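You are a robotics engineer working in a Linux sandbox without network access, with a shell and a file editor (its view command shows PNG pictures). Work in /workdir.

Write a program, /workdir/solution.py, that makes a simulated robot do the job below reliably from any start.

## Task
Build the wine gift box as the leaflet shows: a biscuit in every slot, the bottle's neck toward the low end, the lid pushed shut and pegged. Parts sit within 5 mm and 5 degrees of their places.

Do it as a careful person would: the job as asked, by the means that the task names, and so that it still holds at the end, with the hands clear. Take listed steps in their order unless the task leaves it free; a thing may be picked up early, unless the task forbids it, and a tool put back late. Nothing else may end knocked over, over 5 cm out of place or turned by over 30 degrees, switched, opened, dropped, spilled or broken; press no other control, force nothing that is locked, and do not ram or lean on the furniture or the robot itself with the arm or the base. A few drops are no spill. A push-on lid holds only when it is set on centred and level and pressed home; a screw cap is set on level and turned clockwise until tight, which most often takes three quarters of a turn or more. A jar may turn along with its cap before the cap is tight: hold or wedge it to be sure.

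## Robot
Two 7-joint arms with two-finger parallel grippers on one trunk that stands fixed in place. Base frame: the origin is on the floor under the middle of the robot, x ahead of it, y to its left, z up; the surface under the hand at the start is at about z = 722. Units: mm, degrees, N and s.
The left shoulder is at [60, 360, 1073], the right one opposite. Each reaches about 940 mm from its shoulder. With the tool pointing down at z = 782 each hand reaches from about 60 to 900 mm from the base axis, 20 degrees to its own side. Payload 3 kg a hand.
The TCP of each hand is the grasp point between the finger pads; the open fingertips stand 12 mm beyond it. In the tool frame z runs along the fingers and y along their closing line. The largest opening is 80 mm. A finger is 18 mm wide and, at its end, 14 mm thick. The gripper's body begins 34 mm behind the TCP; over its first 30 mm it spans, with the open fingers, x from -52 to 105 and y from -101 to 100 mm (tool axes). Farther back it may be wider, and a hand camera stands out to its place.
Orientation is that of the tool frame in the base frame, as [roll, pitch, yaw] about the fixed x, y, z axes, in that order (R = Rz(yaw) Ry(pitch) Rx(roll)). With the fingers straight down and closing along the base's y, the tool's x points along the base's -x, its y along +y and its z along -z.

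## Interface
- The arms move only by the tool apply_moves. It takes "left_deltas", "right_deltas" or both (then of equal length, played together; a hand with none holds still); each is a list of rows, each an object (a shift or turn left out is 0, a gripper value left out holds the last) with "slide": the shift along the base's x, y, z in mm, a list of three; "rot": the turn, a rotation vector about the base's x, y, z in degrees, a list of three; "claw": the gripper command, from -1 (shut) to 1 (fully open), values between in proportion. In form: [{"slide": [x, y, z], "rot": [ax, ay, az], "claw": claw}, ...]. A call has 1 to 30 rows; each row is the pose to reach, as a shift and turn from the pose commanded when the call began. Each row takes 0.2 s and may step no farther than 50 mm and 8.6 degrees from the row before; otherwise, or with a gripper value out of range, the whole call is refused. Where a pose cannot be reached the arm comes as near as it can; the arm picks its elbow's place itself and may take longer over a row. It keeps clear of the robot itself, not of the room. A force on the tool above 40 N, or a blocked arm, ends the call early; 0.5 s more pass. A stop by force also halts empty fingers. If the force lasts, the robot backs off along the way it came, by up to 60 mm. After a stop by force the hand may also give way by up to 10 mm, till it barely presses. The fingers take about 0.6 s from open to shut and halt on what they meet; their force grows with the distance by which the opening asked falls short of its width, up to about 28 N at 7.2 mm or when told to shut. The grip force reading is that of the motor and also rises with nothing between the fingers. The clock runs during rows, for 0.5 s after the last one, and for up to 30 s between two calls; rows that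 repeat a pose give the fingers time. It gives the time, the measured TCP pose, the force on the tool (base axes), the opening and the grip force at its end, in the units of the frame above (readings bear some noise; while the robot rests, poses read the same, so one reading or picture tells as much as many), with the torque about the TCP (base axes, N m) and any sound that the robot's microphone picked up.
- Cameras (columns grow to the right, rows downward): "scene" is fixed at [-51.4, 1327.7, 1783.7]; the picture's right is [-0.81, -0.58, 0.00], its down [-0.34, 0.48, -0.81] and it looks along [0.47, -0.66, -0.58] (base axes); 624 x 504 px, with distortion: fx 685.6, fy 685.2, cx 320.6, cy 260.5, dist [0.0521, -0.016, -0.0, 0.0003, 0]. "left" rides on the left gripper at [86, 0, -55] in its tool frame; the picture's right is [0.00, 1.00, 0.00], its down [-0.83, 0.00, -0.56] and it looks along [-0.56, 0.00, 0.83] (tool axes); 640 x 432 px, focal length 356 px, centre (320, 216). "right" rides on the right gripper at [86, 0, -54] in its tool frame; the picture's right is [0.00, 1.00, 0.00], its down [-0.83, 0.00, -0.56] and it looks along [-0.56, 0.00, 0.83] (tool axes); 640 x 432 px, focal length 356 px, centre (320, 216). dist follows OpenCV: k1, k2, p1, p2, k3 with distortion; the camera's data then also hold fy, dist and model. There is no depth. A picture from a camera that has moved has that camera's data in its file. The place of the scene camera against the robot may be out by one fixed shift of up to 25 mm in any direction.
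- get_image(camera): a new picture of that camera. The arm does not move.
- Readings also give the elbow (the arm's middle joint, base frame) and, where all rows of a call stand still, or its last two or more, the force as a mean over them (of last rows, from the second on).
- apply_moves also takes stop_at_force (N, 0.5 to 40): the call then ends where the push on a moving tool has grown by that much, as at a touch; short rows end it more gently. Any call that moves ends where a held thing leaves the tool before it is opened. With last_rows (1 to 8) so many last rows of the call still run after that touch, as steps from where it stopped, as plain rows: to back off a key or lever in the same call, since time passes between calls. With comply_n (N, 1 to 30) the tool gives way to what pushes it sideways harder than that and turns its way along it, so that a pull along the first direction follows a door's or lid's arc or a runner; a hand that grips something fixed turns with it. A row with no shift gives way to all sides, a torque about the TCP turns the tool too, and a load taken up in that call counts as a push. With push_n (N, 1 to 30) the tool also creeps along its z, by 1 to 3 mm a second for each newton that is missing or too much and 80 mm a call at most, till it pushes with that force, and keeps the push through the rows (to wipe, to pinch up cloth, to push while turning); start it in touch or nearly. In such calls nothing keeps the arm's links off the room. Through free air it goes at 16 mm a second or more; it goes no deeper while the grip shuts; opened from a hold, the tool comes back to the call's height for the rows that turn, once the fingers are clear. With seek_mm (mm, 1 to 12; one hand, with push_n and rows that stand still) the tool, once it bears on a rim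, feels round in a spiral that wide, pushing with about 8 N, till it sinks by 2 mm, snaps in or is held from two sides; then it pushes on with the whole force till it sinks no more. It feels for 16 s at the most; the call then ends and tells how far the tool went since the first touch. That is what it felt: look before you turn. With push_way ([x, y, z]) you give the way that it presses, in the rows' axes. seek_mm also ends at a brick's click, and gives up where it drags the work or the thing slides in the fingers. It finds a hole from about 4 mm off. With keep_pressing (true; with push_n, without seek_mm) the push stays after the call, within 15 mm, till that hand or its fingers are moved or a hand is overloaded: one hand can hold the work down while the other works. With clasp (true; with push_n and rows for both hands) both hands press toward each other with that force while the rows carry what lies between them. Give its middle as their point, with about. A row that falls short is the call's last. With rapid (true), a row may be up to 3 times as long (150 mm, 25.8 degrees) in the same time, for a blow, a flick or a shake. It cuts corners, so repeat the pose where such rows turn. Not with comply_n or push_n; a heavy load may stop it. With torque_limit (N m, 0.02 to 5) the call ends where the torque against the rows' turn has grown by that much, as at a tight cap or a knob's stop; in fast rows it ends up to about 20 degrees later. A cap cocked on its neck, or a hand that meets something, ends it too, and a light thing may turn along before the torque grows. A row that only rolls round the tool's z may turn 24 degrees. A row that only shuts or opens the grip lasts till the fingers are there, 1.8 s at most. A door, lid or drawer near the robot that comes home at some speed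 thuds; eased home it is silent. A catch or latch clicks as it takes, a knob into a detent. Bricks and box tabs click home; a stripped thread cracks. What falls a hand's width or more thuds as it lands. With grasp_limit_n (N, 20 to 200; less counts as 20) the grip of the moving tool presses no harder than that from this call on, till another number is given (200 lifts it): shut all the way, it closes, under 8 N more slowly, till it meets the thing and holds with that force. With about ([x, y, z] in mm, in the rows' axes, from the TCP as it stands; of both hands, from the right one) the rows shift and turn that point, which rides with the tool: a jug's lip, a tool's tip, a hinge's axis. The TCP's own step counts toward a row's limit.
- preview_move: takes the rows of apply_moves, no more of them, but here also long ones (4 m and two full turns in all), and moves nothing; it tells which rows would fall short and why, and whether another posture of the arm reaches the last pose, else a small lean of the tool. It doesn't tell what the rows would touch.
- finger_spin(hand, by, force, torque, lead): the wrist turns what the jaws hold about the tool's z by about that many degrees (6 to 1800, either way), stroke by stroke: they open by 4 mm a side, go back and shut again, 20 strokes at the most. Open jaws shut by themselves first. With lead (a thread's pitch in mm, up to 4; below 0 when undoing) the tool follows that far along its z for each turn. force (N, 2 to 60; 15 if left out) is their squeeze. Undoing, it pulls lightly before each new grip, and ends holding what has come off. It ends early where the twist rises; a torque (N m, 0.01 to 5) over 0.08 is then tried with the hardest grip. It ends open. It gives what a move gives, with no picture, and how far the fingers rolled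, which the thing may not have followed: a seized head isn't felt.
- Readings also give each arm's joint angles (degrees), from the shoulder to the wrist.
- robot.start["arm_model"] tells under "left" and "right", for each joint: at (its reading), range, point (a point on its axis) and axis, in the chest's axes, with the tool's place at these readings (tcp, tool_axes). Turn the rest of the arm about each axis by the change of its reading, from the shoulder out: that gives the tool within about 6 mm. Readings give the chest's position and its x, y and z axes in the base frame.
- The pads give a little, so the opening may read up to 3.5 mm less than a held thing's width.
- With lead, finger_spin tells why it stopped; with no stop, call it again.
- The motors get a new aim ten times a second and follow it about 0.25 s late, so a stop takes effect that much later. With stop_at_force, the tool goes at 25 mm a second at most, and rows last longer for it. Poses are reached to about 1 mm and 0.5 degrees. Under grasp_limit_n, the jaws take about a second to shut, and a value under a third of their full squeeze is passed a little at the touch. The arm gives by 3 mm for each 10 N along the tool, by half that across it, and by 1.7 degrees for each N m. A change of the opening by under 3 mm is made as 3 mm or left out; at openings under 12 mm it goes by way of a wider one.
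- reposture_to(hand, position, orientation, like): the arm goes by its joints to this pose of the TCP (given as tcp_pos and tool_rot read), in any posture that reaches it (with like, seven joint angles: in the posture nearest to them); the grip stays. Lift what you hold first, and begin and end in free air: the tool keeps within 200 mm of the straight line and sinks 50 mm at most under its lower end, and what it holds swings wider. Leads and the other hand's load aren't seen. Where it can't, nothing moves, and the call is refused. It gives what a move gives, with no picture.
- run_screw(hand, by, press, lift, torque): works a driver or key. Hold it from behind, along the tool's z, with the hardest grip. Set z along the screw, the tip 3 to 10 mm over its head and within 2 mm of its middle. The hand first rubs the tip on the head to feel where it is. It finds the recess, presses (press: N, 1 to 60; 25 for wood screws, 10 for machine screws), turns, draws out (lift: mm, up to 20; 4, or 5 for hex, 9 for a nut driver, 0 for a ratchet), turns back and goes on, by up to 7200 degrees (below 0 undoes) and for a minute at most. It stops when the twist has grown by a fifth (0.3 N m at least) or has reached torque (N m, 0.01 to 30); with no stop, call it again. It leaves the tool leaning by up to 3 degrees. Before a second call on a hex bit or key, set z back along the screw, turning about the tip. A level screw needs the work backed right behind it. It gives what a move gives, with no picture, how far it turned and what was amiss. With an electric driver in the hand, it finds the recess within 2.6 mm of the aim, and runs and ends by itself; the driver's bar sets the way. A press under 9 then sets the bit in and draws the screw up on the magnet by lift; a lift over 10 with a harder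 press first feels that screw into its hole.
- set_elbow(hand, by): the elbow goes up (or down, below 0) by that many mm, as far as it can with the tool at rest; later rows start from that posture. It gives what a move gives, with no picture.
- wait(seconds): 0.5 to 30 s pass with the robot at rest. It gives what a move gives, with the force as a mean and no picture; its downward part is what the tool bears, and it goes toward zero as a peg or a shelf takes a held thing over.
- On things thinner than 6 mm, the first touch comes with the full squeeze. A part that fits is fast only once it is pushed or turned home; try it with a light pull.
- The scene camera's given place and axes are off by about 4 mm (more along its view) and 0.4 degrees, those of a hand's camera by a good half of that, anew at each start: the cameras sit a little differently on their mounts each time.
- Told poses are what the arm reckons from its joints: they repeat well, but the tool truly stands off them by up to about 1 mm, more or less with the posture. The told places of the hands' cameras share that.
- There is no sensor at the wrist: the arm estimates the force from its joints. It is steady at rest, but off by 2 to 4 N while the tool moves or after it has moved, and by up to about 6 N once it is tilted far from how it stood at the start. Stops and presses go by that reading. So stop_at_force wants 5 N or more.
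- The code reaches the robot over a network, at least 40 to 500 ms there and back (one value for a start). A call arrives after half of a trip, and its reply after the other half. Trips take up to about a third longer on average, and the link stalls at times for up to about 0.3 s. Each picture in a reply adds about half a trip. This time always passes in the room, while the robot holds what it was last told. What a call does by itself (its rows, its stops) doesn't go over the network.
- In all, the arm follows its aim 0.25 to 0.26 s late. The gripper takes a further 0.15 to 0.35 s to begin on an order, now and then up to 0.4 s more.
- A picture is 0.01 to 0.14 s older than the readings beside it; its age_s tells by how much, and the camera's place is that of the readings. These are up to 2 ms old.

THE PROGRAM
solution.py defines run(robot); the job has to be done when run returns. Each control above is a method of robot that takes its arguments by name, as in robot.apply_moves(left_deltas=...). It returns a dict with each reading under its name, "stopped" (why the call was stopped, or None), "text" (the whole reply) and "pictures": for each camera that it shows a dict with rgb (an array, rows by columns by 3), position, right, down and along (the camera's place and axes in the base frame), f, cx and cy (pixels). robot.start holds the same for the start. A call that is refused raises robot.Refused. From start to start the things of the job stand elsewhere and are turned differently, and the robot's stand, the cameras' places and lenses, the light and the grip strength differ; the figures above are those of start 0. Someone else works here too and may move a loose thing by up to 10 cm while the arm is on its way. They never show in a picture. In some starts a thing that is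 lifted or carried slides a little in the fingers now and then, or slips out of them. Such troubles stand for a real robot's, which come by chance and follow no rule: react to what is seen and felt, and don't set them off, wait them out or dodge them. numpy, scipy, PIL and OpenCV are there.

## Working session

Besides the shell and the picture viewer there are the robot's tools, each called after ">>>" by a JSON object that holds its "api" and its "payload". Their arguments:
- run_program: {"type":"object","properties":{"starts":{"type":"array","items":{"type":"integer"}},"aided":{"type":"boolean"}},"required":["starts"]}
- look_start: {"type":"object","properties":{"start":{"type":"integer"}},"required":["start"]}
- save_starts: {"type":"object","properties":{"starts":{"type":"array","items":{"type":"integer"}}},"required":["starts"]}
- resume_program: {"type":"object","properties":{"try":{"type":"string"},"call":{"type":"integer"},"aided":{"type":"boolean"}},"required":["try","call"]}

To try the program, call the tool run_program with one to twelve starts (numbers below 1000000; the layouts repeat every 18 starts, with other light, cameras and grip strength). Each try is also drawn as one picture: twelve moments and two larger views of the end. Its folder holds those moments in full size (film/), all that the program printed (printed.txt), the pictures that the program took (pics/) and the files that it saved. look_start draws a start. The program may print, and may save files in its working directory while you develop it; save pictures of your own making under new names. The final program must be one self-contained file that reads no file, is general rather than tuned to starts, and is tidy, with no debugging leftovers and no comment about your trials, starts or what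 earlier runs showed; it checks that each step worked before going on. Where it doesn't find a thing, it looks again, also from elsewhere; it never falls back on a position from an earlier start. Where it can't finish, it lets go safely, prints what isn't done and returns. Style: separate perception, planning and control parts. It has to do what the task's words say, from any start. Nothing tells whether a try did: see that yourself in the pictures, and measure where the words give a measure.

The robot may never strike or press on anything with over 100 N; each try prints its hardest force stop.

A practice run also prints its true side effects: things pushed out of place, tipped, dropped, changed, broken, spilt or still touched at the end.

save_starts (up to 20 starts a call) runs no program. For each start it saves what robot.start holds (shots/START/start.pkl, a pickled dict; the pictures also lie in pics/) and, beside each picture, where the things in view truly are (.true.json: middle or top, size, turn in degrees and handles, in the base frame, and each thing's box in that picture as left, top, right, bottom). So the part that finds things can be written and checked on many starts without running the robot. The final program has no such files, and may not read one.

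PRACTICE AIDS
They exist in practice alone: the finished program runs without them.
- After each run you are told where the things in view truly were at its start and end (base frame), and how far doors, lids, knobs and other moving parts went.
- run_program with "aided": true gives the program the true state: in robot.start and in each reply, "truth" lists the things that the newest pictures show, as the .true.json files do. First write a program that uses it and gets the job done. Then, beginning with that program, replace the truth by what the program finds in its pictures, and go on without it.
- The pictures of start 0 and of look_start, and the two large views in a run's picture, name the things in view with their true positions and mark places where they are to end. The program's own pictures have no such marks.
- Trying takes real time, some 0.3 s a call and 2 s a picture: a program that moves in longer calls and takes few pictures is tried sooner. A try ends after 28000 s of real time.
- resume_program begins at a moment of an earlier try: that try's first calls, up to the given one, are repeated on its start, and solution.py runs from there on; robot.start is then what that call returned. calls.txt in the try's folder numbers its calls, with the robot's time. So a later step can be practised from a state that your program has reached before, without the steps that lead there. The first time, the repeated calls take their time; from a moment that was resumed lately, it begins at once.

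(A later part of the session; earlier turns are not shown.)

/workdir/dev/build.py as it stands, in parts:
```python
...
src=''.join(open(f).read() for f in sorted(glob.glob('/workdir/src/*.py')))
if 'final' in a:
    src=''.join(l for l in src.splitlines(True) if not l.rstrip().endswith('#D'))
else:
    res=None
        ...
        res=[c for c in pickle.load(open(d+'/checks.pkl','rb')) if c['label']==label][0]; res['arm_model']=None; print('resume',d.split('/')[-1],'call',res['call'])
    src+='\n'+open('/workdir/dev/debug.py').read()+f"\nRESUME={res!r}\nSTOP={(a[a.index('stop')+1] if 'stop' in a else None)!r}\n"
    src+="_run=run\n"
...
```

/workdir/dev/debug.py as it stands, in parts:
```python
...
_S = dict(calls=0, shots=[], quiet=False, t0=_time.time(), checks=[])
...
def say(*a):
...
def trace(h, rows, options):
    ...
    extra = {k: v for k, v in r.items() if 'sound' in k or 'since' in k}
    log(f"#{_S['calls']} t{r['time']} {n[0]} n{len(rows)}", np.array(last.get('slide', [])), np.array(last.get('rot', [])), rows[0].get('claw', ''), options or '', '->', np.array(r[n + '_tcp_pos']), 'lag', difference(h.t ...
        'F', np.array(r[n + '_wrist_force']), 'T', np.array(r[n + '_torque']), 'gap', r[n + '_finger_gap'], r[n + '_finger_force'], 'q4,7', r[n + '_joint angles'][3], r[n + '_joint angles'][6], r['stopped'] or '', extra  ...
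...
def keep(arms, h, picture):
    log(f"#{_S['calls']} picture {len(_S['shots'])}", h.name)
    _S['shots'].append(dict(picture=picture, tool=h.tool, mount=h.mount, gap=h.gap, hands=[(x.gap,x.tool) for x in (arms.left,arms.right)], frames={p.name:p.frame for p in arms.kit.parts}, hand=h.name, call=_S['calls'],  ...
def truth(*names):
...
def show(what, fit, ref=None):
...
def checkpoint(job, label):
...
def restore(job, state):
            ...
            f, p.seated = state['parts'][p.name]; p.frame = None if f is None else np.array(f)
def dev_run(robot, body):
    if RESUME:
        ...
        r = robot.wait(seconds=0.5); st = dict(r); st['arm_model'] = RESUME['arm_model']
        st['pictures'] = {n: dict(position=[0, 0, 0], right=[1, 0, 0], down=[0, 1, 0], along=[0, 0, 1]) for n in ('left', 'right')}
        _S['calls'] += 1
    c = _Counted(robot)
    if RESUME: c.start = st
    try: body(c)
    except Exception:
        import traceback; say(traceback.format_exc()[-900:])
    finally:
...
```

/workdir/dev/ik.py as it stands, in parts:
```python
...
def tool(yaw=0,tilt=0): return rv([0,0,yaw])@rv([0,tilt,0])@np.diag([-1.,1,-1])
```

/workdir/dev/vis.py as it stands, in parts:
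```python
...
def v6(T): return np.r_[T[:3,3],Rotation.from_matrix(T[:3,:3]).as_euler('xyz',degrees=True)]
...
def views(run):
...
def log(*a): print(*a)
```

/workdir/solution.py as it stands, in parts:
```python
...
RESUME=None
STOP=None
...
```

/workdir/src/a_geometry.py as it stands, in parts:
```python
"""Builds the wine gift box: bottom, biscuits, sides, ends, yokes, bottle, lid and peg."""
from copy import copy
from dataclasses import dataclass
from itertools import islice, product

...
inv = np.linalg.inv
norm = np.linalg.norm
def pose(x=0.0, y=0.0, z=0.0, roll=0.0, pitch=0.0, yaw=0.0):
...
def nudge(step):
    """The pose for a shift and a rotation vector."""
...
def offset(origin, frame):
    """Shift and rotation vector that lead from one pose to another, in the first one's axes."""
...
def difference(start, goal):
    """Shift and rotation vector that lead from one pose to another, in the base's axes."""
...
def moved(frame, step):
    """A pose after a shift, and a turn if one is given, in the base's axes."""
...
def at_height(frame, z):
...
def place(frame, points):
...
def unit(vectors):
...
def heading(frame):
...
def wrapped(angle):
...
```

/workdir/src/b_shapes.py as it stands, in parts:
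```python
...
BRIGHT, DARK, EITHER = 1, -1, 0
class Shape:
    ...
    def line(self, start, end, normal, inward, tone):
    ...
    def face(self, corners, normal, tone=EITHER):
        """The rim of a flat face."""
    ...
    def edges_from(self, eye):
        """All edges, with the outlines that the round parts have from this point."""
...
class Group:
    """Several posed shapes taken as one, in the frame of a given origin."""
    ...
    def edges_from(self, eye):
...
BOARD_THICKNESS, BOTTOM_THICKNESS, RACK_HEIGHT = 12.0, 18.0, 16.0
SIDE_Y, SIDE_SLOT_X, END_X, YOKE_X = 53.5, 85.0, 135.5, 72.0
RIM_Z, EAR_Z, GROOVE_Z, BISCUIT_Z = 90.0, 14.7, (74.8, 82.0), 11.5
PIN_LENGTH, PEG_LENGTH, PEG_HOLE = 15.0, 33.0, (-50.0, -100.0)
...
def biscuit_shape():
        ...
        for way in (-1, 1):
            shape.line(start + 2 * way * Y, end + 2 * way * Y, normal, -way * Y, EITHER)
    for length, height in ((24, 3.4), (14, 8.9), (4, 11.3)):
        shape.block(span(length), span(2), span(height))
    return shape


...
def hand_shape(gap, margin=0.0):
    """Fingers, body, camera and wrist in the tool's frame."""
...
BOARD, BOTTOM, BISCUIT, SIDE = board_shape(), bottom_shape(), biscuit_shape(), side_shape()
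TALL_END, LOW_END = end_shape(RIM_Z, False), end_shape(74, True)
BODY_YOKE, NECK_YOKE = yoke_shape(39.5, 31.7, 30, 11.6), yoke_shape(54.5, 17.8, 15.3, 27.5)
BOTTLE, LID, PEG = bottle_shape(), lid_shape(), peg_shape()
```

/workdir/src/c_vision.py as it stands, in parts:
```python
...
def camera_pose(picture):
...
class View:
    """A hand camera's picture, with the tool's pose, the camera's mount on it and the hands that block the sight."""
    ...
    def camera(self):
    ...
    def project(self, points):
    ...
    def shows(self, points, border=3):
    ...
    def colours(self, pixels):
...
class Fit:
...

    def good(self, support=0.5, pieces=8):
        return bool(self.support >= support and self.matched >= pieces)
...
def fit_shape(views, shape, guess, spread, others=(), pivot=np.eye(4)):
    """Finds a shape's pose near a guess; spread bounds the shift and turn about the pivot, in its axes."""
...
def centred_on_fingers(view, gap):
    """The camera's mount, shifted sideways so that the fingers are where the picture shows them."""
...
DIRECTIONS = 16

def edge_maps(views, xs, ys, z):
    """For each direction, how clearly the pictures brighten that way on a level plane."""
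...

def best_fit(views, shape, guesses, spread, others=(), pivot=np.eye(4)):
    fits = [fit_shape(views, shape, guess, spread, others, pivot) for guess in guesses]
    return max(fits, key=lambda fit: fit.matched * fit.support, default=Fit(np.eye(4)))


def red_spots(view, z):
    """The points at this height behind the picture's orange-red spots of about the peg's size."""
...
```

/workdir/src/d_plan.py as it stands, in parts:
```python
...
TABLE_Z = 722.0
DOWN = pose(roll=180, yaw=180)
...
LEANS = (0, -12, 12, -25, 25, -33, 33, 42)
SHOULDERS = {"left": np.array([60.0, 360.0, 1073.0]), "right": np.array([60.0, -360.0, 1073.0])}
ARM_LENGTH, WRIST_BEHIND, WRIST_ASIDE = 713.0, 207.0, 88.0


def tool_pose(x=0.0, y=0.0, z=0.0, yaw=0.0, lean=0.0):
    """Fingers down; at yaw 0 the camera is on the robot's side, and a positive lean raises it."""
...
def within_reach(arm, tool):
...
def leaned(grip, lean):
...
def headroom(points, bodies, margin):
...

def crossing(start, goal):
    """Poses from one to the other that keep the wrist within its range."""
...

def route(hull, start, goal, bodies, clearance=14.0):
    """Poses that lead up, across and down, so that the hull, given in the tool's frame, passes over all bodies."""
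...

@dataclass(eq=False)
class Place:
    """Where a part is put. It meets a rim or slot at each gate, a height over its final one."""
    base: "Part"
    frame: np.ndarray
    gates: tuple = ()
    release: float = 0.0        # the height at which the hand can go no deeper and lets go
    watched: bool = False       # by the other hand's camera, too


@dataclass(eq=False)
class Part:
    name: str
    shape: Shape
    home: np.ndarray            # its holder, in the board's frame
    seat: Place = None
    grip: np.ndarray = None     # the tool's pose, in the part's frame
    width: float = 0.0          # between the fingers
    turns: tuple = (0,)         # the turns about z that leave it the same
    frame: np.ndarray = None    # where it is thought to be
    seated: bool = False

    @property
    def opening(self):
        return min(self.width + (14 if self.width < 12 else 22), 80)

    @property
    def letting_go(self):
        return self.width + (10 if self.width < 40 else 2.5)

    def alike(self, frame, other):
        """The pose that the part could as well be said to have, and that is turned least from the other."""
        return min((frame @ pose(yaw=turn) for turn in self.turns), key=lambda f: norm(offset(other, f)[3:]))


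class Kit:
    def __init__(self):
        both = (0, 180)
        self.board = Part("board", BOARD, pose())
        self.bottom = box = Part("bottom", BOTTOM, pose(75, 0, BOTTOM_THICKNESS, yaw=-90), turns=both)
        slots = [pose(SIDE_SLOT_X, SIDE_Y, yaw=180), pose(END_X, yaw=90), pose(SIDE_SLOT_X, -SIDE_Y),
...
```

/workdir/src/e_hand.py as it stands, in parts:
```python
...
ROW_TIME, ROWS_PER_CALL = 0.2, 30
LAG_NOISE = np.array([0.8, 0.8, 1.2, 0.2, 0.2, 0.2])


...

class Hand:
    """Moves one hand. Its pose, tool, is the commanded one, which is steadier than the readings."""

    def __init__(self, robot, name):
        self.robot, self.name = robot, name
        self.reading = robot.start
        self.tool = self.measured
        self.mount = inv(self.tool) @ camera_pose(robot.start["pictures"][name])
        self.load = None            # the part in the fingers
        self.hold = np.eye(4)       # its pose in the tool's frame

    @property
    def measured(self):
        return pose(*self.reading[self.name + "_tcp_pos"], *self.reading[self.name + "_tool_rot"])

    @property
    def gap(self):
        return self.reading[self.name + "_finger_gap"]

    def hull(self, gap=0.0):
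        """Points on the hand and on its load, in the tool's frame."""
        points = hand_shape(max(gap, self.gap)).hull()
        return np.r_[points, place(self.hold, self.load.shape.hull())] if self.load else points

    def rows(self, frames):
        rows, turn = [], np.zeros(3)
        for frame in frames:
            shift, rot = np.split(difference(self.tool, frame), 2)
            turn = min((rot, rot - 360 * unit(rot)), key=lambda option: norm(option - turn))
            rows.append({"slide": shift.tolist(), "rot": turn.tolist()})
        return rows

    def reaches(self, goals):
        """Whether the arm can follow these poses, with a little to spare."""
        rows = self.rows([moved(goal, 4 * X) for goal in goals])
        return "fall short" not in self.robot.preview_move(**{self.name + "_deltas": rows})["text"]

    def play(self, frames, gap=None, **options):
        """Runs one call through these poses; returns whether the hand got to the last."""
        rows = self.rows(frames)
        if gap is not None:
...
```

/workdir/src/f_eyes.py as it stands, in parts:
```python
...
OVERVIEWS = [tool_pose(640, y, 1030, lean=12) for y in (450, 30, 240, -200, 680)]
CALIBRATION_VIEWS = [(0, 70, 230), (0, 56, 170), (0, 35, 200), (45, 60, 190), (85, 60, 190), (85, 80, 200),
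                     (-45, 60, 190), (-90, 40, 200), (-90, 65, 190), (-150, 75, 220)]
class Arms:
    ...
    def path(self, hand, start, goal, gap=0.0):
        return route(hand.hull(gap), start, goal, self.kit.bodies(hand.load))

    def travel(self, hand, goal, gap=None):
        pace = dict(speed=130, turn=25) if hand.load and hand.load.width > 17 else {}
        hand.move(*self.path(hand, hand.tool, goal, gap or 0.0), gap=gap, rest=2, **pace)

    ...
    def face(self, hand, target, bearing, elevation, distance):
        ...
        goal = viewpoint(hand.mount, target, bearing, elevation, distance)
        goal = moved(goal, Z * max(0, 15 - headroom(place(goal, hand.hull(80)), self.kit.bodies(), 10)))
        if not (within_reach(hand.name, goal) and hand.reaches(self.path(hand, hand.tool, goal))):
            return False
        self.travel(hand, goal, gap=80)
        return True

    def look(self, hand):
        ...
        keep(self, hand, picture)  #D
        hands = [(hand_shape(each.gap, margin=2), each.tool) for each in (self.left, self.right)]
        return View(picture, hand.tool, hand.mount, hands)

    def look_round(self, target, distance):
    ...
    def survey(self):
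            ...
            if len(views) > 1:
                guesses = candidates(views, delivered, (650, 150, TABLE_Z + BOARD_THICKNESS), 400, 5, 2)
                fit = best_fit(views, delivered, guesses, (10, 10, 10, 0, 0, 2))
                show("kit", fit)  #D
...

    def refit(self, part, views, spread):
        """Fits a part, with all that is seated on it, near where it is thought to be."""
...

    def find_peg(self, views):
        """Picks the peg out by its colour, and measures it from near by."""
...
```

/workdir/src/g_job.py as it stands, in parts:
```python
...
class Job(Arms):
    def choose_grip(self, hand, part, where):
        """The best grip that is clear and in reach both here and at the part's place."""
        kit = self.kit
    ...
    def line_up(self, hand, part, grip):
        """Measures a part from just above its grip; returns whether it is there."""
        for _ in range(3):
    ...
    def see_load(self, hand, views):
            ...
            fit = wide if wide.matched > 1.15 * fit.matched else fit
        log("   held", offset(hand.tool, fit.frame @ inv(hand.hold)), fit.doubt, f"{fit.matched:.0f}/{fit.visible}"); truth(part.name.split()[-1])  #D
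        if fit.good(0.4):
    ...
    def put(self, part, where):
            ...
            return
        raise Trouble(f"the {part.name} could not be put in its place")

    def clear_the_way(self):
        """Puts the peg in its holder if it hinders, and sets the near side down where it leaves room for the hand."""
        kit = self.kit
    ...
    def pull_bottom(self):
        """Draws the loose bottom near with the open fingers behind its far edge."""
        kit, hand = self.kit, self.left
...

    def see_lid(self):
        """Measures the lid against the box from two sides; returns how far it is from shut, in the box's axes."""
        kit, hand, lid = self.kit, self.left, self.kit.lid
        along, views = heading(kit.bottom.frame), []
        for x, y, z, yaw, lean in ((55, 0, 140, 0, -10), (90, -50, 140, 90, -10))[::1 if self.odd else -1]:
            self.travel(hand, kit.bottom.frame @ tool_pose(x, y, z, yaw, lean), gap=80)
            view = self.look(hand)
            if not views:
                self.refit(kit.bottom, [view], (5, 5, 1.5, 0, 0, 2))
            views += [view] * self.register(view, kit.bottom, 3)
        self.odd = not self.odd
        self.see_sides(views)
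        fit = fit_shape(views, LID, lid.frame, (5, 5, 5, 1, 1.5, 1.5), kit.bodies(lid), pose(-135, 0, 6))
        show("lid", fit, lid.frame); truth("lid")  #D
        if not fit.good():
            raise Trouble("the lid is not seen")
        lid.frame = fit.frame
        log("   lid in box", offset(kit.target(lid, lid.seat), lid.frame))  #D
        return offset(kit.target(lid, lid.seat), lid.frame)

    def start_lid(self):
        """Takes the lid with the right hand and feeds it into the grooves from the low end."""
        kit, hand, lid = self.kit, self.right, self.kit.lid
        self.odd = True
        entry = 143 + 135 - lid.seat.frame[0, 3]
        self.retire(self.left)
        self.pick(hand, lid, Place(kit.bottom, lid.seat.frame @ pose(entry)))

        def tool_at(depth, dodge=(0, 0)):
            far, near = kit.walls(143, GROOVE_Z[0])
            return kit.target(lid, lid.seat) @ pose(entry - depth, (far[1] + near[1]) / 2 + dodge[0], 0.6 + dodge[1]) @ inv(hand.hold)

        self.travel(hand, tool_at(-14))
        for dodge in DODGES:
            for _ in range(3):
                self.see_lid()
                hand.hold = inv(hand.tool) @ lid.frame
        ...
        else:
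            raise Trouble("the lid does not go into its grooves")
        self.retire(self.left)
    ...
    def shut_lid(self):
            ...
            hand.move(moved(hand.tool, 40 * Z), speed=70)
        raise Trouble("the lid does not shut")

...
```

```bash
cd /workdir; mkdir -p old/src_ctx4 && cp src/*.py old/src_ctx4/ && python3 - <<'E'
import re
def sub(f,a,b):
    s=open(f).read(); assert s.count(a)==1,(f,a,s.count(a)); open(f,'w').write(s.replace(a,b))
f='src/b_shapes.py'
sub(f,"RIM_Z, EAR_Z, GROOVE_Z, BISCUIT_Z = 90.0, 14.7, (74.8, 82.0), 11.5","RIM_Z, EAR_Z, GROOVE_Z, BISCUIT_Z, SLOT_DEPTH = 90.0, 14.7, (74.8, 82.0), 10.5, 12.5")
sub(f,"""            shape.line(start + 2 * way * Y, end + 2 * way * Y, normal, -way * Y, EITHER)
""","""            shape.line(start + 2 * way * Y, end + 2 * way * Y, normal, -way * Y, EITHER)
            shape.line(2 * way * Y - start, 2 * way * Y - end, way * Y, normal, EITHER)
""")
f='src/c_vision.py'
s=open(f).read()
a=s.index("def edge_maps("); b=s.index("def best_fit(")
s=s[:a]+'''def edge_maps(view, xs, ys, z):
    """For each direction, how clearly a picture brightens that way on a level plane."""
    fine = [np.linspace(axis[0], axis[-1], 2 * len(axis) - 1) for axis in (xs, ys)]
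    points = np.stack([*np.meshgrid(*fine, indexing="ij"), np.full((len(fine[0]), len(fine[1])), z)], -1)
    shade = gaussian_filter(np.log(view.colours(view.project(points)).mean(-1) + 25), 0.8)
    along_x, along_y = np.gradient(shade)
    square = along_x ** 2 + along_y ** 2
    strength = view.shows(points, 8) * square / (square + 0.04 ** 2)
    angle = np.degrees(np.arctan2(along_y, along_x))
    layers = (strength * (np.abs(wrapped(angle - 360 * k / DIRECTIONS)) < 20) for k in range(DIRECTIONS))
    return np.array([cv2.dilate(layer.astype(np.float32), np.ones((3, 3)))[::2, ::2] for layer in layers])


def edge_ways(edges, sight):
    """The direction that leads across each edge into its face, as seen along the sight on a level plane."""
    along, inward = (vectors[:, :2] - np.outer(vectors[:, 2], sight[:2] / sight[2])
                     for vectors in (edges[:, 3:6] - edges[:, :3], edges[:, 9:12]))
    across = along @ np.array([[0, 1], [-1, 0]])
    across *= np.where((across * inward).sum(1) < 0, -1, 1)[:, None]
    return np.round(np.arctan2(across[:, 1], across[:, 0]) * DIRECTIONS / (2 * np.pi)).astype(int)


def candidates(views, shape, middle, radius, cell, count, tops_only=False):
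    """The level poses round a point and as high as it, at any heading, where the shape's flatter edges fit best."""
    edges = shape.edges_from(1000 * Z)
    edges = edges[edges[:, 8] > 0.75 if tops_only else np.abs(unit(edges[:, 3:6] - edges[:, :3])[:, 2]) < 0.65]
    edges = edges[::len(edges) // 110 + 1]
    levels = 2 * np.round((edges[:, 2] + edges[:, 5]) / 4)
    extent = norm(edges[:, :2] + edges[:, 3:5], axis=1).max() / 2
    inner, border = int(radius / cell), int(extent / cell) + 2
    xs, ys = (centre + cell * np.arange(-inner - border, inner + border + 1) for centre in middle[:2])
    maps = [{level: edge_maps(view, xs, ys, middle[2] + level) for level in set(levels)} for view in views]
    size, found = 2 * inner + 1, []
    for yaw in np.arange(0, 360, min(6.0, np.degrees(1.3 * cell / extent))):
        turned = place(pose(yaw=yaw), edges[:, :12].reshape(-1, 3)).reshape(-1, 12)
        cells = border + np.round((turned[:, :2] + turned[:, 3:5]) / 2 / cell).astype(int)
        score = np.zeros((size, size), np.float32)
        for view, layers in zip(views, maps):
            sight = unit(middle - view.camera[:3, 3])
            pieces = zip(cells, edge_ways(turned, sight), levels, edges[:, 12])
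            for (i, j), way, level, tone in compress(pieces, turned[:, 6:9] @ sight < -0.2):
                bright, dark = (layers[level][(way + turn) % DIRECTIONS, i:i + size, j:j + size]
                                for turn in (0, DIRECTIONS // 2))
                score += bright if tone == BRIGHT else dark if tone == DARK else np.maximum(bright, dark)
        tops = np.argwhere((score == maximum_filter(score, 9)) & (score > 0.6 * score.max()))
        found += sorted((score[i, j], xs[border + i], ys[border + j], yaw) for i, j in tops)[-20:]
    chosen = []
    for _, x, y, yaw in sorted(found, reverse=True):
        if len(chosen) < count and all(np.hypot(x - u, y - v) > 3 * cell or abs(wrapped(yaw - w)) > 15
                                       for u, v, w in chosen):
            chosen.append((x, y, yaw))
    return [pose(x, y, middle[2], yaw=yaw) for x, y, yaw in chosen]


'''+s[b:]
s=s.replace('''def red_spots(''','''def track(views, shape, guess, spread, wider, wide_spread, others=(), pivot=np.eye(4)):
    """Fits a shape close to the guess, unless a search round the wider guesses explains the pictures clearly better."""
    close = fit_shape(views, shape, guess, spread, others, pivot)
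    if close.good(0.8):
        return close
    wide = best_fit(views, shape, wider, wide_spread, others, pivot)
    return wide if wide.matched > 1.15 * close.matched + 2 else close


def red_spots(''')
open(f,'w').write(s)
sub('src/a_geometry.py',"from itertools import islice, product","from itertools import compress, islice, product")
E
python3 - <<'E'
exec(open('/workdir/dev/vis.py').read()); exec(open('/workdir/src/d_plan.py').read())
K=Kit(); D=K.as_delivered()
for r in ('019_start0','019_start3','019_start4','019_start8','019_start17'):
    V,S=views(r); t=time.time()
    g=candidates(V[:2],D,np.array((650,150,734.)),400,5,2,True); print([v6(x) for x in g],time.time()-t)
E
```

```text
[array([720., 195., 734.,   0.,   0.,   0.]), array([720.  , 255.  , 734.  ,   0.  ,   0.  ,  -3.16])] 8.9218590259552
[array([720., 190., 734.,   0.,   0.,   0.]), array([720.  , 225.  , 734.  ,   0.  ,   0.  ,   1.74])] 9.210999727249146
[array([725., 190., 734.,   0.,   0.,   0.]), array([720.  , 220.  , 734.  ,   0.  ,   0.  ,   0.87])] 8.428432941436768
[array([725., 190., 734.,   0.,   0.,   0.]), array([725.  , 250.  , 734.  ,   0.  ,   0.  ,  -0.55])] 8.238235235214233
[array([720., 190., 734.,   0.,   0.,   0.]), array([725.  , 245.  , 734.  ,   0.  ,   0.  ,  -0.55])] 8.176193952560425
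```

```bash
cd /workdir; python3 - <<'E'
def sub(f,a,b):
    s=open(f).read(); assert s.count(a)==1,(f,a,s.count(a)); open(f,'w').write(s.replace(a,b))
f='src/d_plan.py'
sub(f,"def route(hull, start, goal, bodies, clearance=14.0):","def route(hull, start, goal, bodies, clearance):")
s=open(f).read()
a=s.index("@dataclass(eq=False)\nclass Place"); 
s=s[:a]+'''@dataclass(eq=False)
class Place:
    """Where a part is put. It meets a rim or slot at each gate, a height over its final one."""
    base: "Part"
    frame: np.ndarray
    gates: tuple = ()
    release: float = 0.0        # the height at which the hand can go no deeper and lets go
    watched: bool = True        # by the other hand's camera, too
    snug: float = 0.0           # the shift across the part that takes up its play
    tolerance: float = 4.0


@dataclass(eq=False)
class Part:
    name: str
    shape: Shape
    home: np.ndarray            # its holder, in the board's frame
    seat: Place = None
    grip: np.ndarray = None     # the tool's pose, in the part's frame
    width: float = 0.0          # between the fingers
    turns: tuple = (0,)         # the turns about z that leave it the same
    clearance: float = 28.0     # kept under it while it is carried
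    pace: float = 65.0          # slow enough for it to stay upright if it should slip out
    frame: np.ndarray = None    # where it is thought to be
    seated: bool = False

    @property
    def opening(self):
        return min(self.width + (14 if self.width < 12 else 22), 80)

    @property
    def letting_go(self):
        return self.width + (10 if self.width < 40 else 2.5)

    @property
    def foot(self):
        """How high its frame is over what it stands on."""
        return -self.shape.hull()[:, 2].min()

    def alike(self, frame, other):
        """The pose that the part could as well be said to have, and that is turned least from the other."""
        return min((frame @ pose(yaw=turn) for turn in self.turns), key=lambda f: norm(offset(other, f)[3:]))


class Kit:
    """The parts, in the leaflet's order, and what is known of them."""

    def __init__(self):
        both = (0, 180)
        self.board = Part("board", BOARD, pose())
        self.bottom = box = Part("bottom", BOTTOM, pose(75, 0, BOTTOM_THICKNESS, yaw=-90), turns=both)
        slots = [(SIDE_SLOT_X, SIDE_Y, 180), (END_X, 0, 90), (SIDE_SLOT_X, -SIDE_Y, 0),
                 (-SIDE_SLOT_X, SIDE_Y, 180), (-END_X, 0, 90), (-SIDE_SLOT_X, -SIDE_Y, 180)]
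        self.biscuits = [
            Part(f"biscuit {k + 1}", BISCUIT, pose(-50, 34 * k - 55, 15.2),
                 Place(box, pose(x, y, -1, yaw=yaw), (SLOT_DEPTH,), watched=False), tool_pose(z=15), 4, both, 9, 45)
            for k, (x, y, yaw) in enumerate(slots)]
        self.sides = [
            Part(name, SIDE, pose(0, home), Place(box, seat, (BISCUIT_Z,), snug=-1.1, tolerance=7),
                 tool_pose(0, -1.25, 80), 17.5, clearance=38)
            for name, home, seat in (("far side", 250.3, pose(0, SIDE_Y, yaw=180)),
                                     ("near side", 195.3, pose(0, -SIDE_Y)))]
        self.ends = [
            Part(name, shape, pose(75 * way, 308), Place(box, pose(END_X * way, yaw=90), (RIM_Z, BISCUIT_Z)),
                 tool_pose(z=height), 15, both)
            for name, shape, way, height in (("tall end", TALL_END, -1, 84), ("low end", LOW_END, 1, 68))]
        self.yokes = [
            Part(name, shape, pose(75 * way, 365),
                 Place(box, pose(YOKE_X * way, yaw=90), (RIM_Z, RIM_Z - EAR_Z), LOWEST_IN_BOX - height),
                 tool_pose(x, 0, height), 9, both)
            for name, shape, way, x, height in (("body yoke", BODY_YOKE, -1, -33, 41),
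                                                ("neck yoke", NECK_YOKE, 1, -28, 57))]
        self.bottle = Part("bottle", BOTTLE, pose(0, -215, 35), Place(box, pose(1.5, 0, 40.4), (78,), 34),
                           tool_pose(-42, 0, 8), 57)
        self.lid = Part("lid", LID, pose(0, -335, 14), Place(box, pose(LID_X, 0, GROOVE_Z[0])),
                        tool_pose(66, 0, 21), 18)
        self.peg = Part("peg", PEG, pose(*PEG_HOLE, RACK_HEIGHT - PIN_LENGTH),
                        Place(box, pose(END_X, 0, GROOVE_Z[0] + 6 - PIN_LENGTH, yaw=90), (PIN_LENGTH,)),
                        tool_pose(z=31), 15.8, (0, -30, 30, -60, 60, -90, 90, -120, -150, 180), 14)
        self.peg_holder = Place(self.board, self.peg.home, (PIN_LENGTH,), watched=False)
        self.lid_started = Place(box, pose(LID_AT_MOUTH - 118, 0, GROOVE_Z[0]), tolerance=20)
        self.order = [*self.biscuits, *self.sides, *self.ends, *self.yokes, self.bottle, self.lid, self.peg]
        self.parts = [self.board, self.bottom, *self.order]

    def as_delivered(self):
        """The board with all parts in their holders, as one shape."""
        return Group([(part.shape, part.home) for part in self.parts if part is not self.peg], np.eye(4))

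    def lay_out(self, board):
        for part in self.parts[:-1]:
            part.frame = board @ part.home

    def joined(self, base):
        """A part and all that is seated on it."""
        return [base] + [part for part in self.order if part.seated and part.seat.base is base]

    def assembly(self, base):
        """A part with all that is seated on it as one shape, and the bodies that are left."""
        members = self.joined(base)
        return Group([(member.shape, member.frame) for member in members], base.frame), self.bodies(*members)

    def relocate(self, base, frame):
        change = frame @ inv(base.frame)
        for part in self.joined(base):
            part.frame = change @ part.frame

    def bodies(self, *without):
        return [(part.shape, part.frame) for part in self.parts if part not in without and part.frame is not None]

    def surfaces(self):
        """The heights of the table, the board, and the rack and bottom on it."""
        board = self.board.frame[2, 3]
        return board - BOARD_THICKNESS, board, board + (RACK_HEIGHT + BOTTOM_THICKNESS) / 2

    def walls(self, x, z):
        """The points of the far and the near side's inner faces at this place along the box, in the box's frame."""
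        return [place(inv(self.bottom.frame) @ side.frame, (x * side.seat.frame[0, 0], 7.5, z)) for side in self.sides]

    def target(self, part, where, rise=0.0):
        """The part's pose at a height over its place; between the sides it is centred on them as they stand."""
        frame = moved(where.frame, rise * Z)
        if where is part.seat and part in (*self.ends, *self.yokes):
            far, near = self.walls(frame[0, 3], np.clip(rise + EAR_Z, 0, RIM_Z))
            frame[1, 3] = (far[1] + near[1]) / 2
            if part in self.yokes:
                frame = pose((far[0] + near[0]) / 2, *frame[1:3, 3], yaw=np.degrees(np.arctan2(*(far - near)[1::-1])))
        return where.base.frame @ frame

    def misfit(self, part, where):
        """The shift and turn by which a part is off its place."""
        goal = self.target(part, where)
        return offset(goal, part.alike(part.frame, goal))

    def in_place(self, part, where):
        shift, turn = np.split(self.misfit(part, where), 2)
        return norm(shift) < where.tolerance and norm(turn[:2] if part is self.peg else turn) < 4.5

    def heights(self, part, where):
        """How high over its place each end of the part's foot is."""
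        reach = min(part.shape.hull()[:, 0].max(), SIDE_SLOT_X)
        return place(inv(self.target(part, where)) @ part.frame, [reach * X, -reach * X])[:, 2]

    def settle(self, part, where):
        """Notes that a part is in its place, where only a side has room to stand elsewhere along the box."""
        if where is part.seat:
            part.frame = self.target(part, where) @ pose(self.misfit(part, where)[0] * (part in self.sides))
            part.seated = True

    def shelf(self, part, resting):
        """Where a part that was taken from a resting pose is set down for the time being."""
        frame = inv(self.board.frame) @ resting
        if part in (*self.sides, *self.ends, *self.yokes):
            y = 480 if part is self.sides[1] else 550
            frame = pose(-45, y, -BOARD_THICKNESS, yaw=180 * round(heading(frame) / 180))
        return Place(self.board, frame, watched=False, tolerance=15)

    def grips(self, arm, part, where):
        """The grips with which the hand touches nothing else, here or at the place, the best first.

        Each comes with the part's pose, named so that the grip is the same at the place.
        """
        taking, leaving = hand_shape(part.opening).hull(), hand_shape(part.letting_go).hull()
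        goal, bodies = where.base.frame @ moved(where.frame, where.release * Z), self.bodies(part)
        for lean in LEANS:
            for turn, flip in product(part.turns, (0, 180) if len(part.turns) == 1 else (0,)):
                grip = leaned(part.grip @ pose(yaw=flip), lean)
                if is_free(arm, part.frame @ pose(yaw=turn) @ grip, taking, bodies):
                    for spin in part.turns:
                        if is_free(arm, goal @ pose(yaw=spin) @ grip, leaving, bodies):
                            yield part.frame @ pose(yaw=turn - spin), pose(yaw=spin) @ grip

    def peg_in_the_way(self):
        """Whether the peg stands so near the bottom that it hinders the work or is shut in by the finished box."""
        finished = deepcopy(self)
        finished.bottom.frame = moved(self.bottom.frame, self.pull())
        finished.parts = [finished.board, *finished.sides, finished.peg]
        for side in finished.sides:
            side.frame = finished.target(side, side.seat)
        beside = np.abs(place(inv(self.bottom.frame), self.peg.frame[:3, 3])[:2]) - (HALF_LENGTH, HALF_WIDTH)
        return beside.max() < 50 or not any(finished.grips("left", finished.peg, finished.peg.seat))

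    def pull(self):
        """The shift that brings the bottom up to the biscuit rack, where the arm reaches all its slots."""
        return self.board.frame[:3, 0] * (52.5 - place(inv(self.board.frame), self.bottom.frame[:3, 3])[0])


'''
s=s.replace('''def crossing(start, goal):''','''def is_free(arm, tool, hull, bodies):
    """Whether the arm reaches a pose in which the hull, given in the tool's frame, touches nothing."""
    return within_reach(arm, tool) and headroom(place(tool, hull), bodies, 1.5) > 0.8


def crossing(start, goal):''')
s=s.replace('''ARM_LENGTH, WRIST_BEHIND, WRIST_ASIDE = 713.0, 207.0, 88.0
''','''ARM_LENGTH, WRIST_BEHIND, WRIST_ASIDE = 713.0, 207.0, 88.0
LOWEST_IN_BOX = 59.5            # the tool's height when the hand's body is just over the rim
LID_X, LID_AT_MOUTH = 7.7, HALF_LENGTH + LID_HALF_LENGTH
''')
open(f,'w').write(s)
sub('src/a_geometry.py',"from copy import copy\n","from copy import copy, deepcopy\n")
f='src/b_shapes.py'
sub(f,"SIDE_Y, SIDE_SLOT_X, END_X, YOKE_X = 53.5, 85.0, 135.5, 72.0\n","HALF_LENGTH, HALF_WIDTH, LID_HALF_LENGTH = 143.0, 61.0, 135.0\nSIDE_Y, SIDE_SLOT_X, END_X, YOKE_X = 53.5, 85.0, 135.5, 72.0\n")

f='src/e_hand.py'
s=open(f).read()
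a=s.index("class Hand:")
s=s[:a]+'''class Hand:
    """Moves one hand. It keeps the pose that it has commanded, tool, and the one that the arm reports, actual."""

    def __init__(self, robot, name):
        self.robot, self.name = robot, name
        self.load = None            # the part in the fingers
        self.hold = np.eye(4)       # its pose in the tool's frame
        self.taken_from = None      # its pose before that
        self.reading = robot.start
        self.tool = self.actual = self.reported()
        self.mount = self.told_mount = inv(self.tool) @ camera_pose(robot.start["pictures"][name])

    def reported(self):
        return pose(*self.reading[self.name + "_tcp_pos"], *self.reading[self.name + "_tool_rot"])

    def stand_at(self, actual):
        self.actual = actual
        if self.load:
            self.load.frame = actual @ self.hold

    @property
    def gap(self):
        return self.reading[self.name + "_finger_gap"]

    def hull(self, gap=0.0):
        """Points on the hand and on its load, in the tool's frame."""
        points = hand_shape(max(gap, self.gap)).hull()
        return np.r_[points, place(self.hold, self.load.shape.hull())] if self.load else points

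    def rows(self, frames):
        rows, turn = [], np.zeros(3)
        for frame in frames:
            shift, rot = np.split(difference(self.tool, frame), 2)
            turn = min((rot, rot - 360 * unit(rot)), key=lambda option: norm(option - turn))
            rows.append({"slide": shift.tolist(), "rot": turn.tolist()})
        return rows

    def reaches(self, goals):
        """Whether the arm can follow these poses, with a little to spare."""
        rows = self.rows([moved(goal, 4 * X) for goal in goals])
        return "fall short" not in self.robot.preview_move(**{self.name + "_deltas": rows})["text"]

    def play(self, frames, gap=None, **options):
        """Runs one call through these poses; returns whether the hand got to the last."""
        rows = self.rows(frames)
        if gap is not None:
            rows[0]["claw"] = float(np.clip(gap / 40 - 1, -1, 1))
        self.reading = self.robot.apply_moves(**{self.name + "_deltas": rows}, **options)
        self.stand_at(self.reported())
        stopped, step = self.reading["stopped"], difference(self.tool, frames[-1])
        arrived = not stopped and norm(difference(frames[-1], self.actual)[:3]) < 8
        if arrived:
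            self.tool = frames[-1]
        elif stopped and "row's line" in stopped and norm(step[3:]) < 0.5:
            way = unit(step[:3])
            self.tool = moved(self.tool, way * (difference(self.tool, self.actual)[:3] @ way))
        else:
            self.tool = self.actual
        trace(self, rows, options)  #D
        if self.load and self.gap < max(0.4 * self.load.width, self.load.width - 6):
            part, self.load = self.load, None
            raise Dropped(f"the {part.name} slipped out of the fingers")
        return arrived

    def follow(self, goals, speed=200.0, turn=40.0, rest=0, gap=None, **options):
        """Moves through the poses on straight lines; returns whether the hand got to the last."""
        path = [self.tool]
        for goal in goals:
            start = path[-1]
            step = difference(start, goal)
            count = int(np.ceil(max(norm(step[:3]) / speed, norm(step[3:]) / turn, 1e-3) / ROW_TIME))
            paces = np.r_[0.3, 0.7, np.ones(count - 2), 0.7, 0.3] if count > 2 else np.ones(count)
            path += [moved(start, share * step) for share in np.cumsum(paces) / paces.sum()]
        path += path[-1:] * rest
        return all(self.play(path[first:first + ROWS_PER_CALL], gap if first == 1 else None, **options)
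                   for first in range(1, len(path), ROWS_PER_CALL))

    def move(self, *goals, **options):
        """Moves through free air."""
        if not self.follow(goals, **options):
            raise Blocked(f"the {self.name} hand was stopped: {self.reading['stopped'] or 'out of reach'}")
        lag = difference(self.tool, self.actual)
        self.tool = moved(self.tool, lag - np.clip(lag, -LAG_NOISE, LAG_NOISE))

    def rise(self, height, speed=70.0):
        self.move(moved(self.tool, height * Z), speed=speed, rest=1)

    def touch(self, goal, speed, force):
        """Moves slowly till the force is met; returns how far the hand stays short of the goal."""
        way = unit(difference(self.tool, goal)[:3])
        self.follow([goal], speed=speed, turn=8.0, stop_at_force=force)
        return difference(self.actual, goal)[:3] @ way

    def steer(self, point, goal):
        """Shifts the hand till, by the readings, a point that rides with the tool is at the goal."""
        for _ in range(4):
            miss = goal - place(self.actual, point)
            if norm(miss) < 0.45:
                break
            self.move(moved(self.tool, miss), speed=20, rest=2)

    def open(self, gap):
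        self.load = None
        self.play([self.tool], gap)

    def close_on(self, part, grip):
        """Shuts the fingers, which centre a part between their pads; returns whether they hold it."""
        any(self.play([self.tool], 0.0) for _ in range(3))
        self.play([self.tool] * 2)
        if -3.6 <= self.gap - part.width <= 1.5 and self.gap > 0.45 * part.width:
            self.load, self.taken_from = part, part.frame
            self.hold = nudge(offset(self.actual, part.frame @ grip) * ALONG_PADS) @ inv(grip)
        return self.load is part

    def picture(self):
        picture = self.robot.get_image(camera=self.name)["pictures"][self.name]
        self.stand_at(camera_pose(picture) @ inv(self.told_mount))
        return picture


'''
s=s.replace("LAG_NOISE = np.array([0.8, 0.8, 1.2, 0.2, 0.2, 0.2])\n","LAG_NOISE = np.array([0.8, 0.8, 1.2, 0.25, 0.25, 0.25])\nALONG_PADS = np.array([1, 0, 1, 0, 1, 0])       # the shifts and the turn that a part can make between the pads\n")
open(f,'w').write(s)

f='src/f_eyes.py'
sub(f,'''        return route(hand.hull(gap), start, goal, self.kit.bodies(hand.load))

    def travel(self, hand, goal, gap=None):
        pace = dict(speed=130, turn=25) if hand.load and hand.load.width > 17 else {}
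''','''        clearance = hand.load.clearance if hand.load else 14.0
        return route(hand.hull(gap), start, goal, self.kit.bodies(hand.load), clearance)

    def travel(self, hand, goal, gap=None):
        pace = dict(speed=hand.load.pace, turn=25) if hand.load else {}
''')
sub(f,'''        goal = moved(goal, Z * max(0, 15 - headroom(place(goal, hand.hull(80)), self.kit.bodies(), 10)))
''','''        goal = moved(goal, Z * max(0, 15 - headroom(place(goal, hand.hull(80)), self.kit.bodies(hand.load), 10)))
''')
sub(f,'''        self.travel(hand, goal, gap=80)
        return True
''','''        self.travel(hand, goal, gap=None if hand.load else 80)
        return True
''')
sub(f,'''        hands = [(hand_shape(each.gap, margin=2), each.tool) for each in (self.left, self.right)]
        return View(picture, hand.tool, hand.mount, hands)
''','''        hands = [(hand_shape(each.gap, margin=2), each.actual) for each in (self.left, self.right)]
        return View(picture, hand.actual, hand.mount, hands)
''')
sub(f,'''                guesses = candidates(views, delivered, (650, 150, TABLE_Z + BOARD_THICKNESS), 400, 5, 2)
''','''                middle = np.array([650, 150, TABLE_Z + BOARD_THICKNESS])
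                guesses = candidates(views, delivered, middle, 400, 5, 2, tops_only=True)
''')
s=open(f).read()
a=s.index("    def refit("); b=s.index("    def find_peg(")
s=s[:a]+'''    def refit(self, part, views, spread, support=0.5):
        """Fits a part, with all that is seated on it, near where it is thought to be; returns whether it is there."""
        whole, others = self.kit.assembly(part)
        fit = fit_shape(views, whole, part.frame, spread, others)
        show(part.name, fit, part.frame); truth(part.name.split()[-1])  #D
        if fit.good(support):
            self.kit.relocate(part, fit.frame)
        return fit.good(support)

    def refit_sides(self, views, along=3.0):
        for side in self.kit.sides:
            self.refit(side, views, (along, 1, 0.5, 1.5, 0.2, 0.5))

    def register(self, view, base, spread):
        """Corrects a view's camera so that it sees the base where that is thought to be."""
        whole, others = self.kit.assembly(base)
        fit = fit_shape([view], whole, base.frame, (spread, spread, spread, 0.6, 0.6, 0.6), others)
        show("register", fit, base.frame)  #D
        if fit.good(0.4, 25):
            view.mount = inv(view.tool) @ base.frame @ inv(fit.frame) @ view.camera
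        return fit.good(0.4, 25)

    def find(self, part, hints=()):
        """Looks for a part that is not where it was thought to be: round there, and then round each hinted pose."""
        kit = self.kit
        self.retire(self.right)
        if part is kit.peg:
            return self.find_peg([])
        whole, others = kit.assembly(part)
        leaning = [hint @ pose(roll=roll) for hint in (part.frame, *hints) for roll in (0, -11, 11)]
        for middle in (frame[:3, 3] for frame in (part.frame, *hints)):
            middle, views = np.r_[middle[:2], kit.surfaces()[2]], []
            for view in self.look_round(middle, 290):
                views.append(view)
                if len(views) == 1:
                    continue
                guesses = [guess for z in kit.surfaces()
                           for guess in candidates(views, whole, np.r_[middle[:2], z + part.foot], 140, 2.5, 20)
                           if abs(headroom(place(guess, part.shape.hull()), others, -2.5)) < 4]
                fit = max(best_fit(views, whole, guesses, (4, 4, 2, 3, 2, 4), others),
                          best_fit(views, whole, leaning, (6, 6, 4, 6, 3, 3), others), key=lambda one: one.merit)
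                show("find " + part.name, fit); truth(part.name.split()[-1])  #D
                if fit.good(0.6, 16):
                    return kit.relocate(part, part.alike(fit.frame, part.frame))
        raise Trouble(f"the {part.name} was not found")

'''+s[b:]
open(f,'w').write(s)
f='src/c_vision.py'
sub(f,'''    def good(self''','''    @property
    def merit(self):
        return self.matched * self.support

    def good(self''')
sub(f,"key=lambda fit: fit.matched * fit.support","key=lambda fit: fit.merit")
E
rm src/g_job.py
cat > src/g_fitting.py <<'E'
# ======================================================================================
# Control: fitting a held part
# ======================================================================================

HOVER, PAST_GATE = 5.0, 5.0
DODGES = [(0, 0), *((0.27 * np.sqrt(k) * np.cos(2.4 * k), 0.27 * np.sqrt(k) * np.sin(2.4 * k)) for k in range(24))]


class Insertion:
    """Takes the part in a hand to its place and lowers it in, past each rim or slot, measuring as it goes."""

    def __init__(self, arms, hand, where):
        self.arms, self.kit, self.hand, self.part, self.where = arms, arms.kit, hand, hand.load, where
        self.anchor = None      # the base's pose, as seen from over the place
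        self.watched = False    # whether the right camera looks on
        self.sight = None       # that camera's pose in the base's frame

    def run(self):
        """Returns whether the part is seen in its place afterwards."""
        if self.where.gates:
            self.approach()
            for gate in self.where.gates:
                self.pass_gate(gate)
            self.let_go()
        else:
            self.set_down()
        seen = self.see_result()
        for _ in range(2):
            if seen and self.part in self.kit.yokes and self.kit.heights(self.part, self.where).max() > 4:
                self.press_down()
                seen = self.see_result()
        self.arms.retire(self.arms.right)
        return seen and self.kit.in_place(self.part, self.where)

    def tool_at(self, rise, dodge=(0, 0)):
        return self.kit.target(self.part, self.where, rise) @ pose(*dodge) @ inv(self.hand.hold)

    def lowest(self):
        """The height over its place down to which the hand can take the part."""
        points = place(self.tool_at(0), hand_shape(self.part.letting_go).hull())
        return max(self.where.release, 1 - headroom(points, self.kit.bodies(self.part), -1.5))

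    def set_down(self):
        """Lowers the part by feel onto a surface."""
        self.arms.travel(self.hand, self.tool_at(self.part.clearance))
        self.hand.touch(self.tool_at(-3), 20, 8)
        self.let_go()

    def let_go(self):
        self.hand.open(self.part.letting_go)
        self.part.frame = self.kit.target(self.part, self.where)
        self.hand.rise(50 + self.where.release)

    def approach(self):
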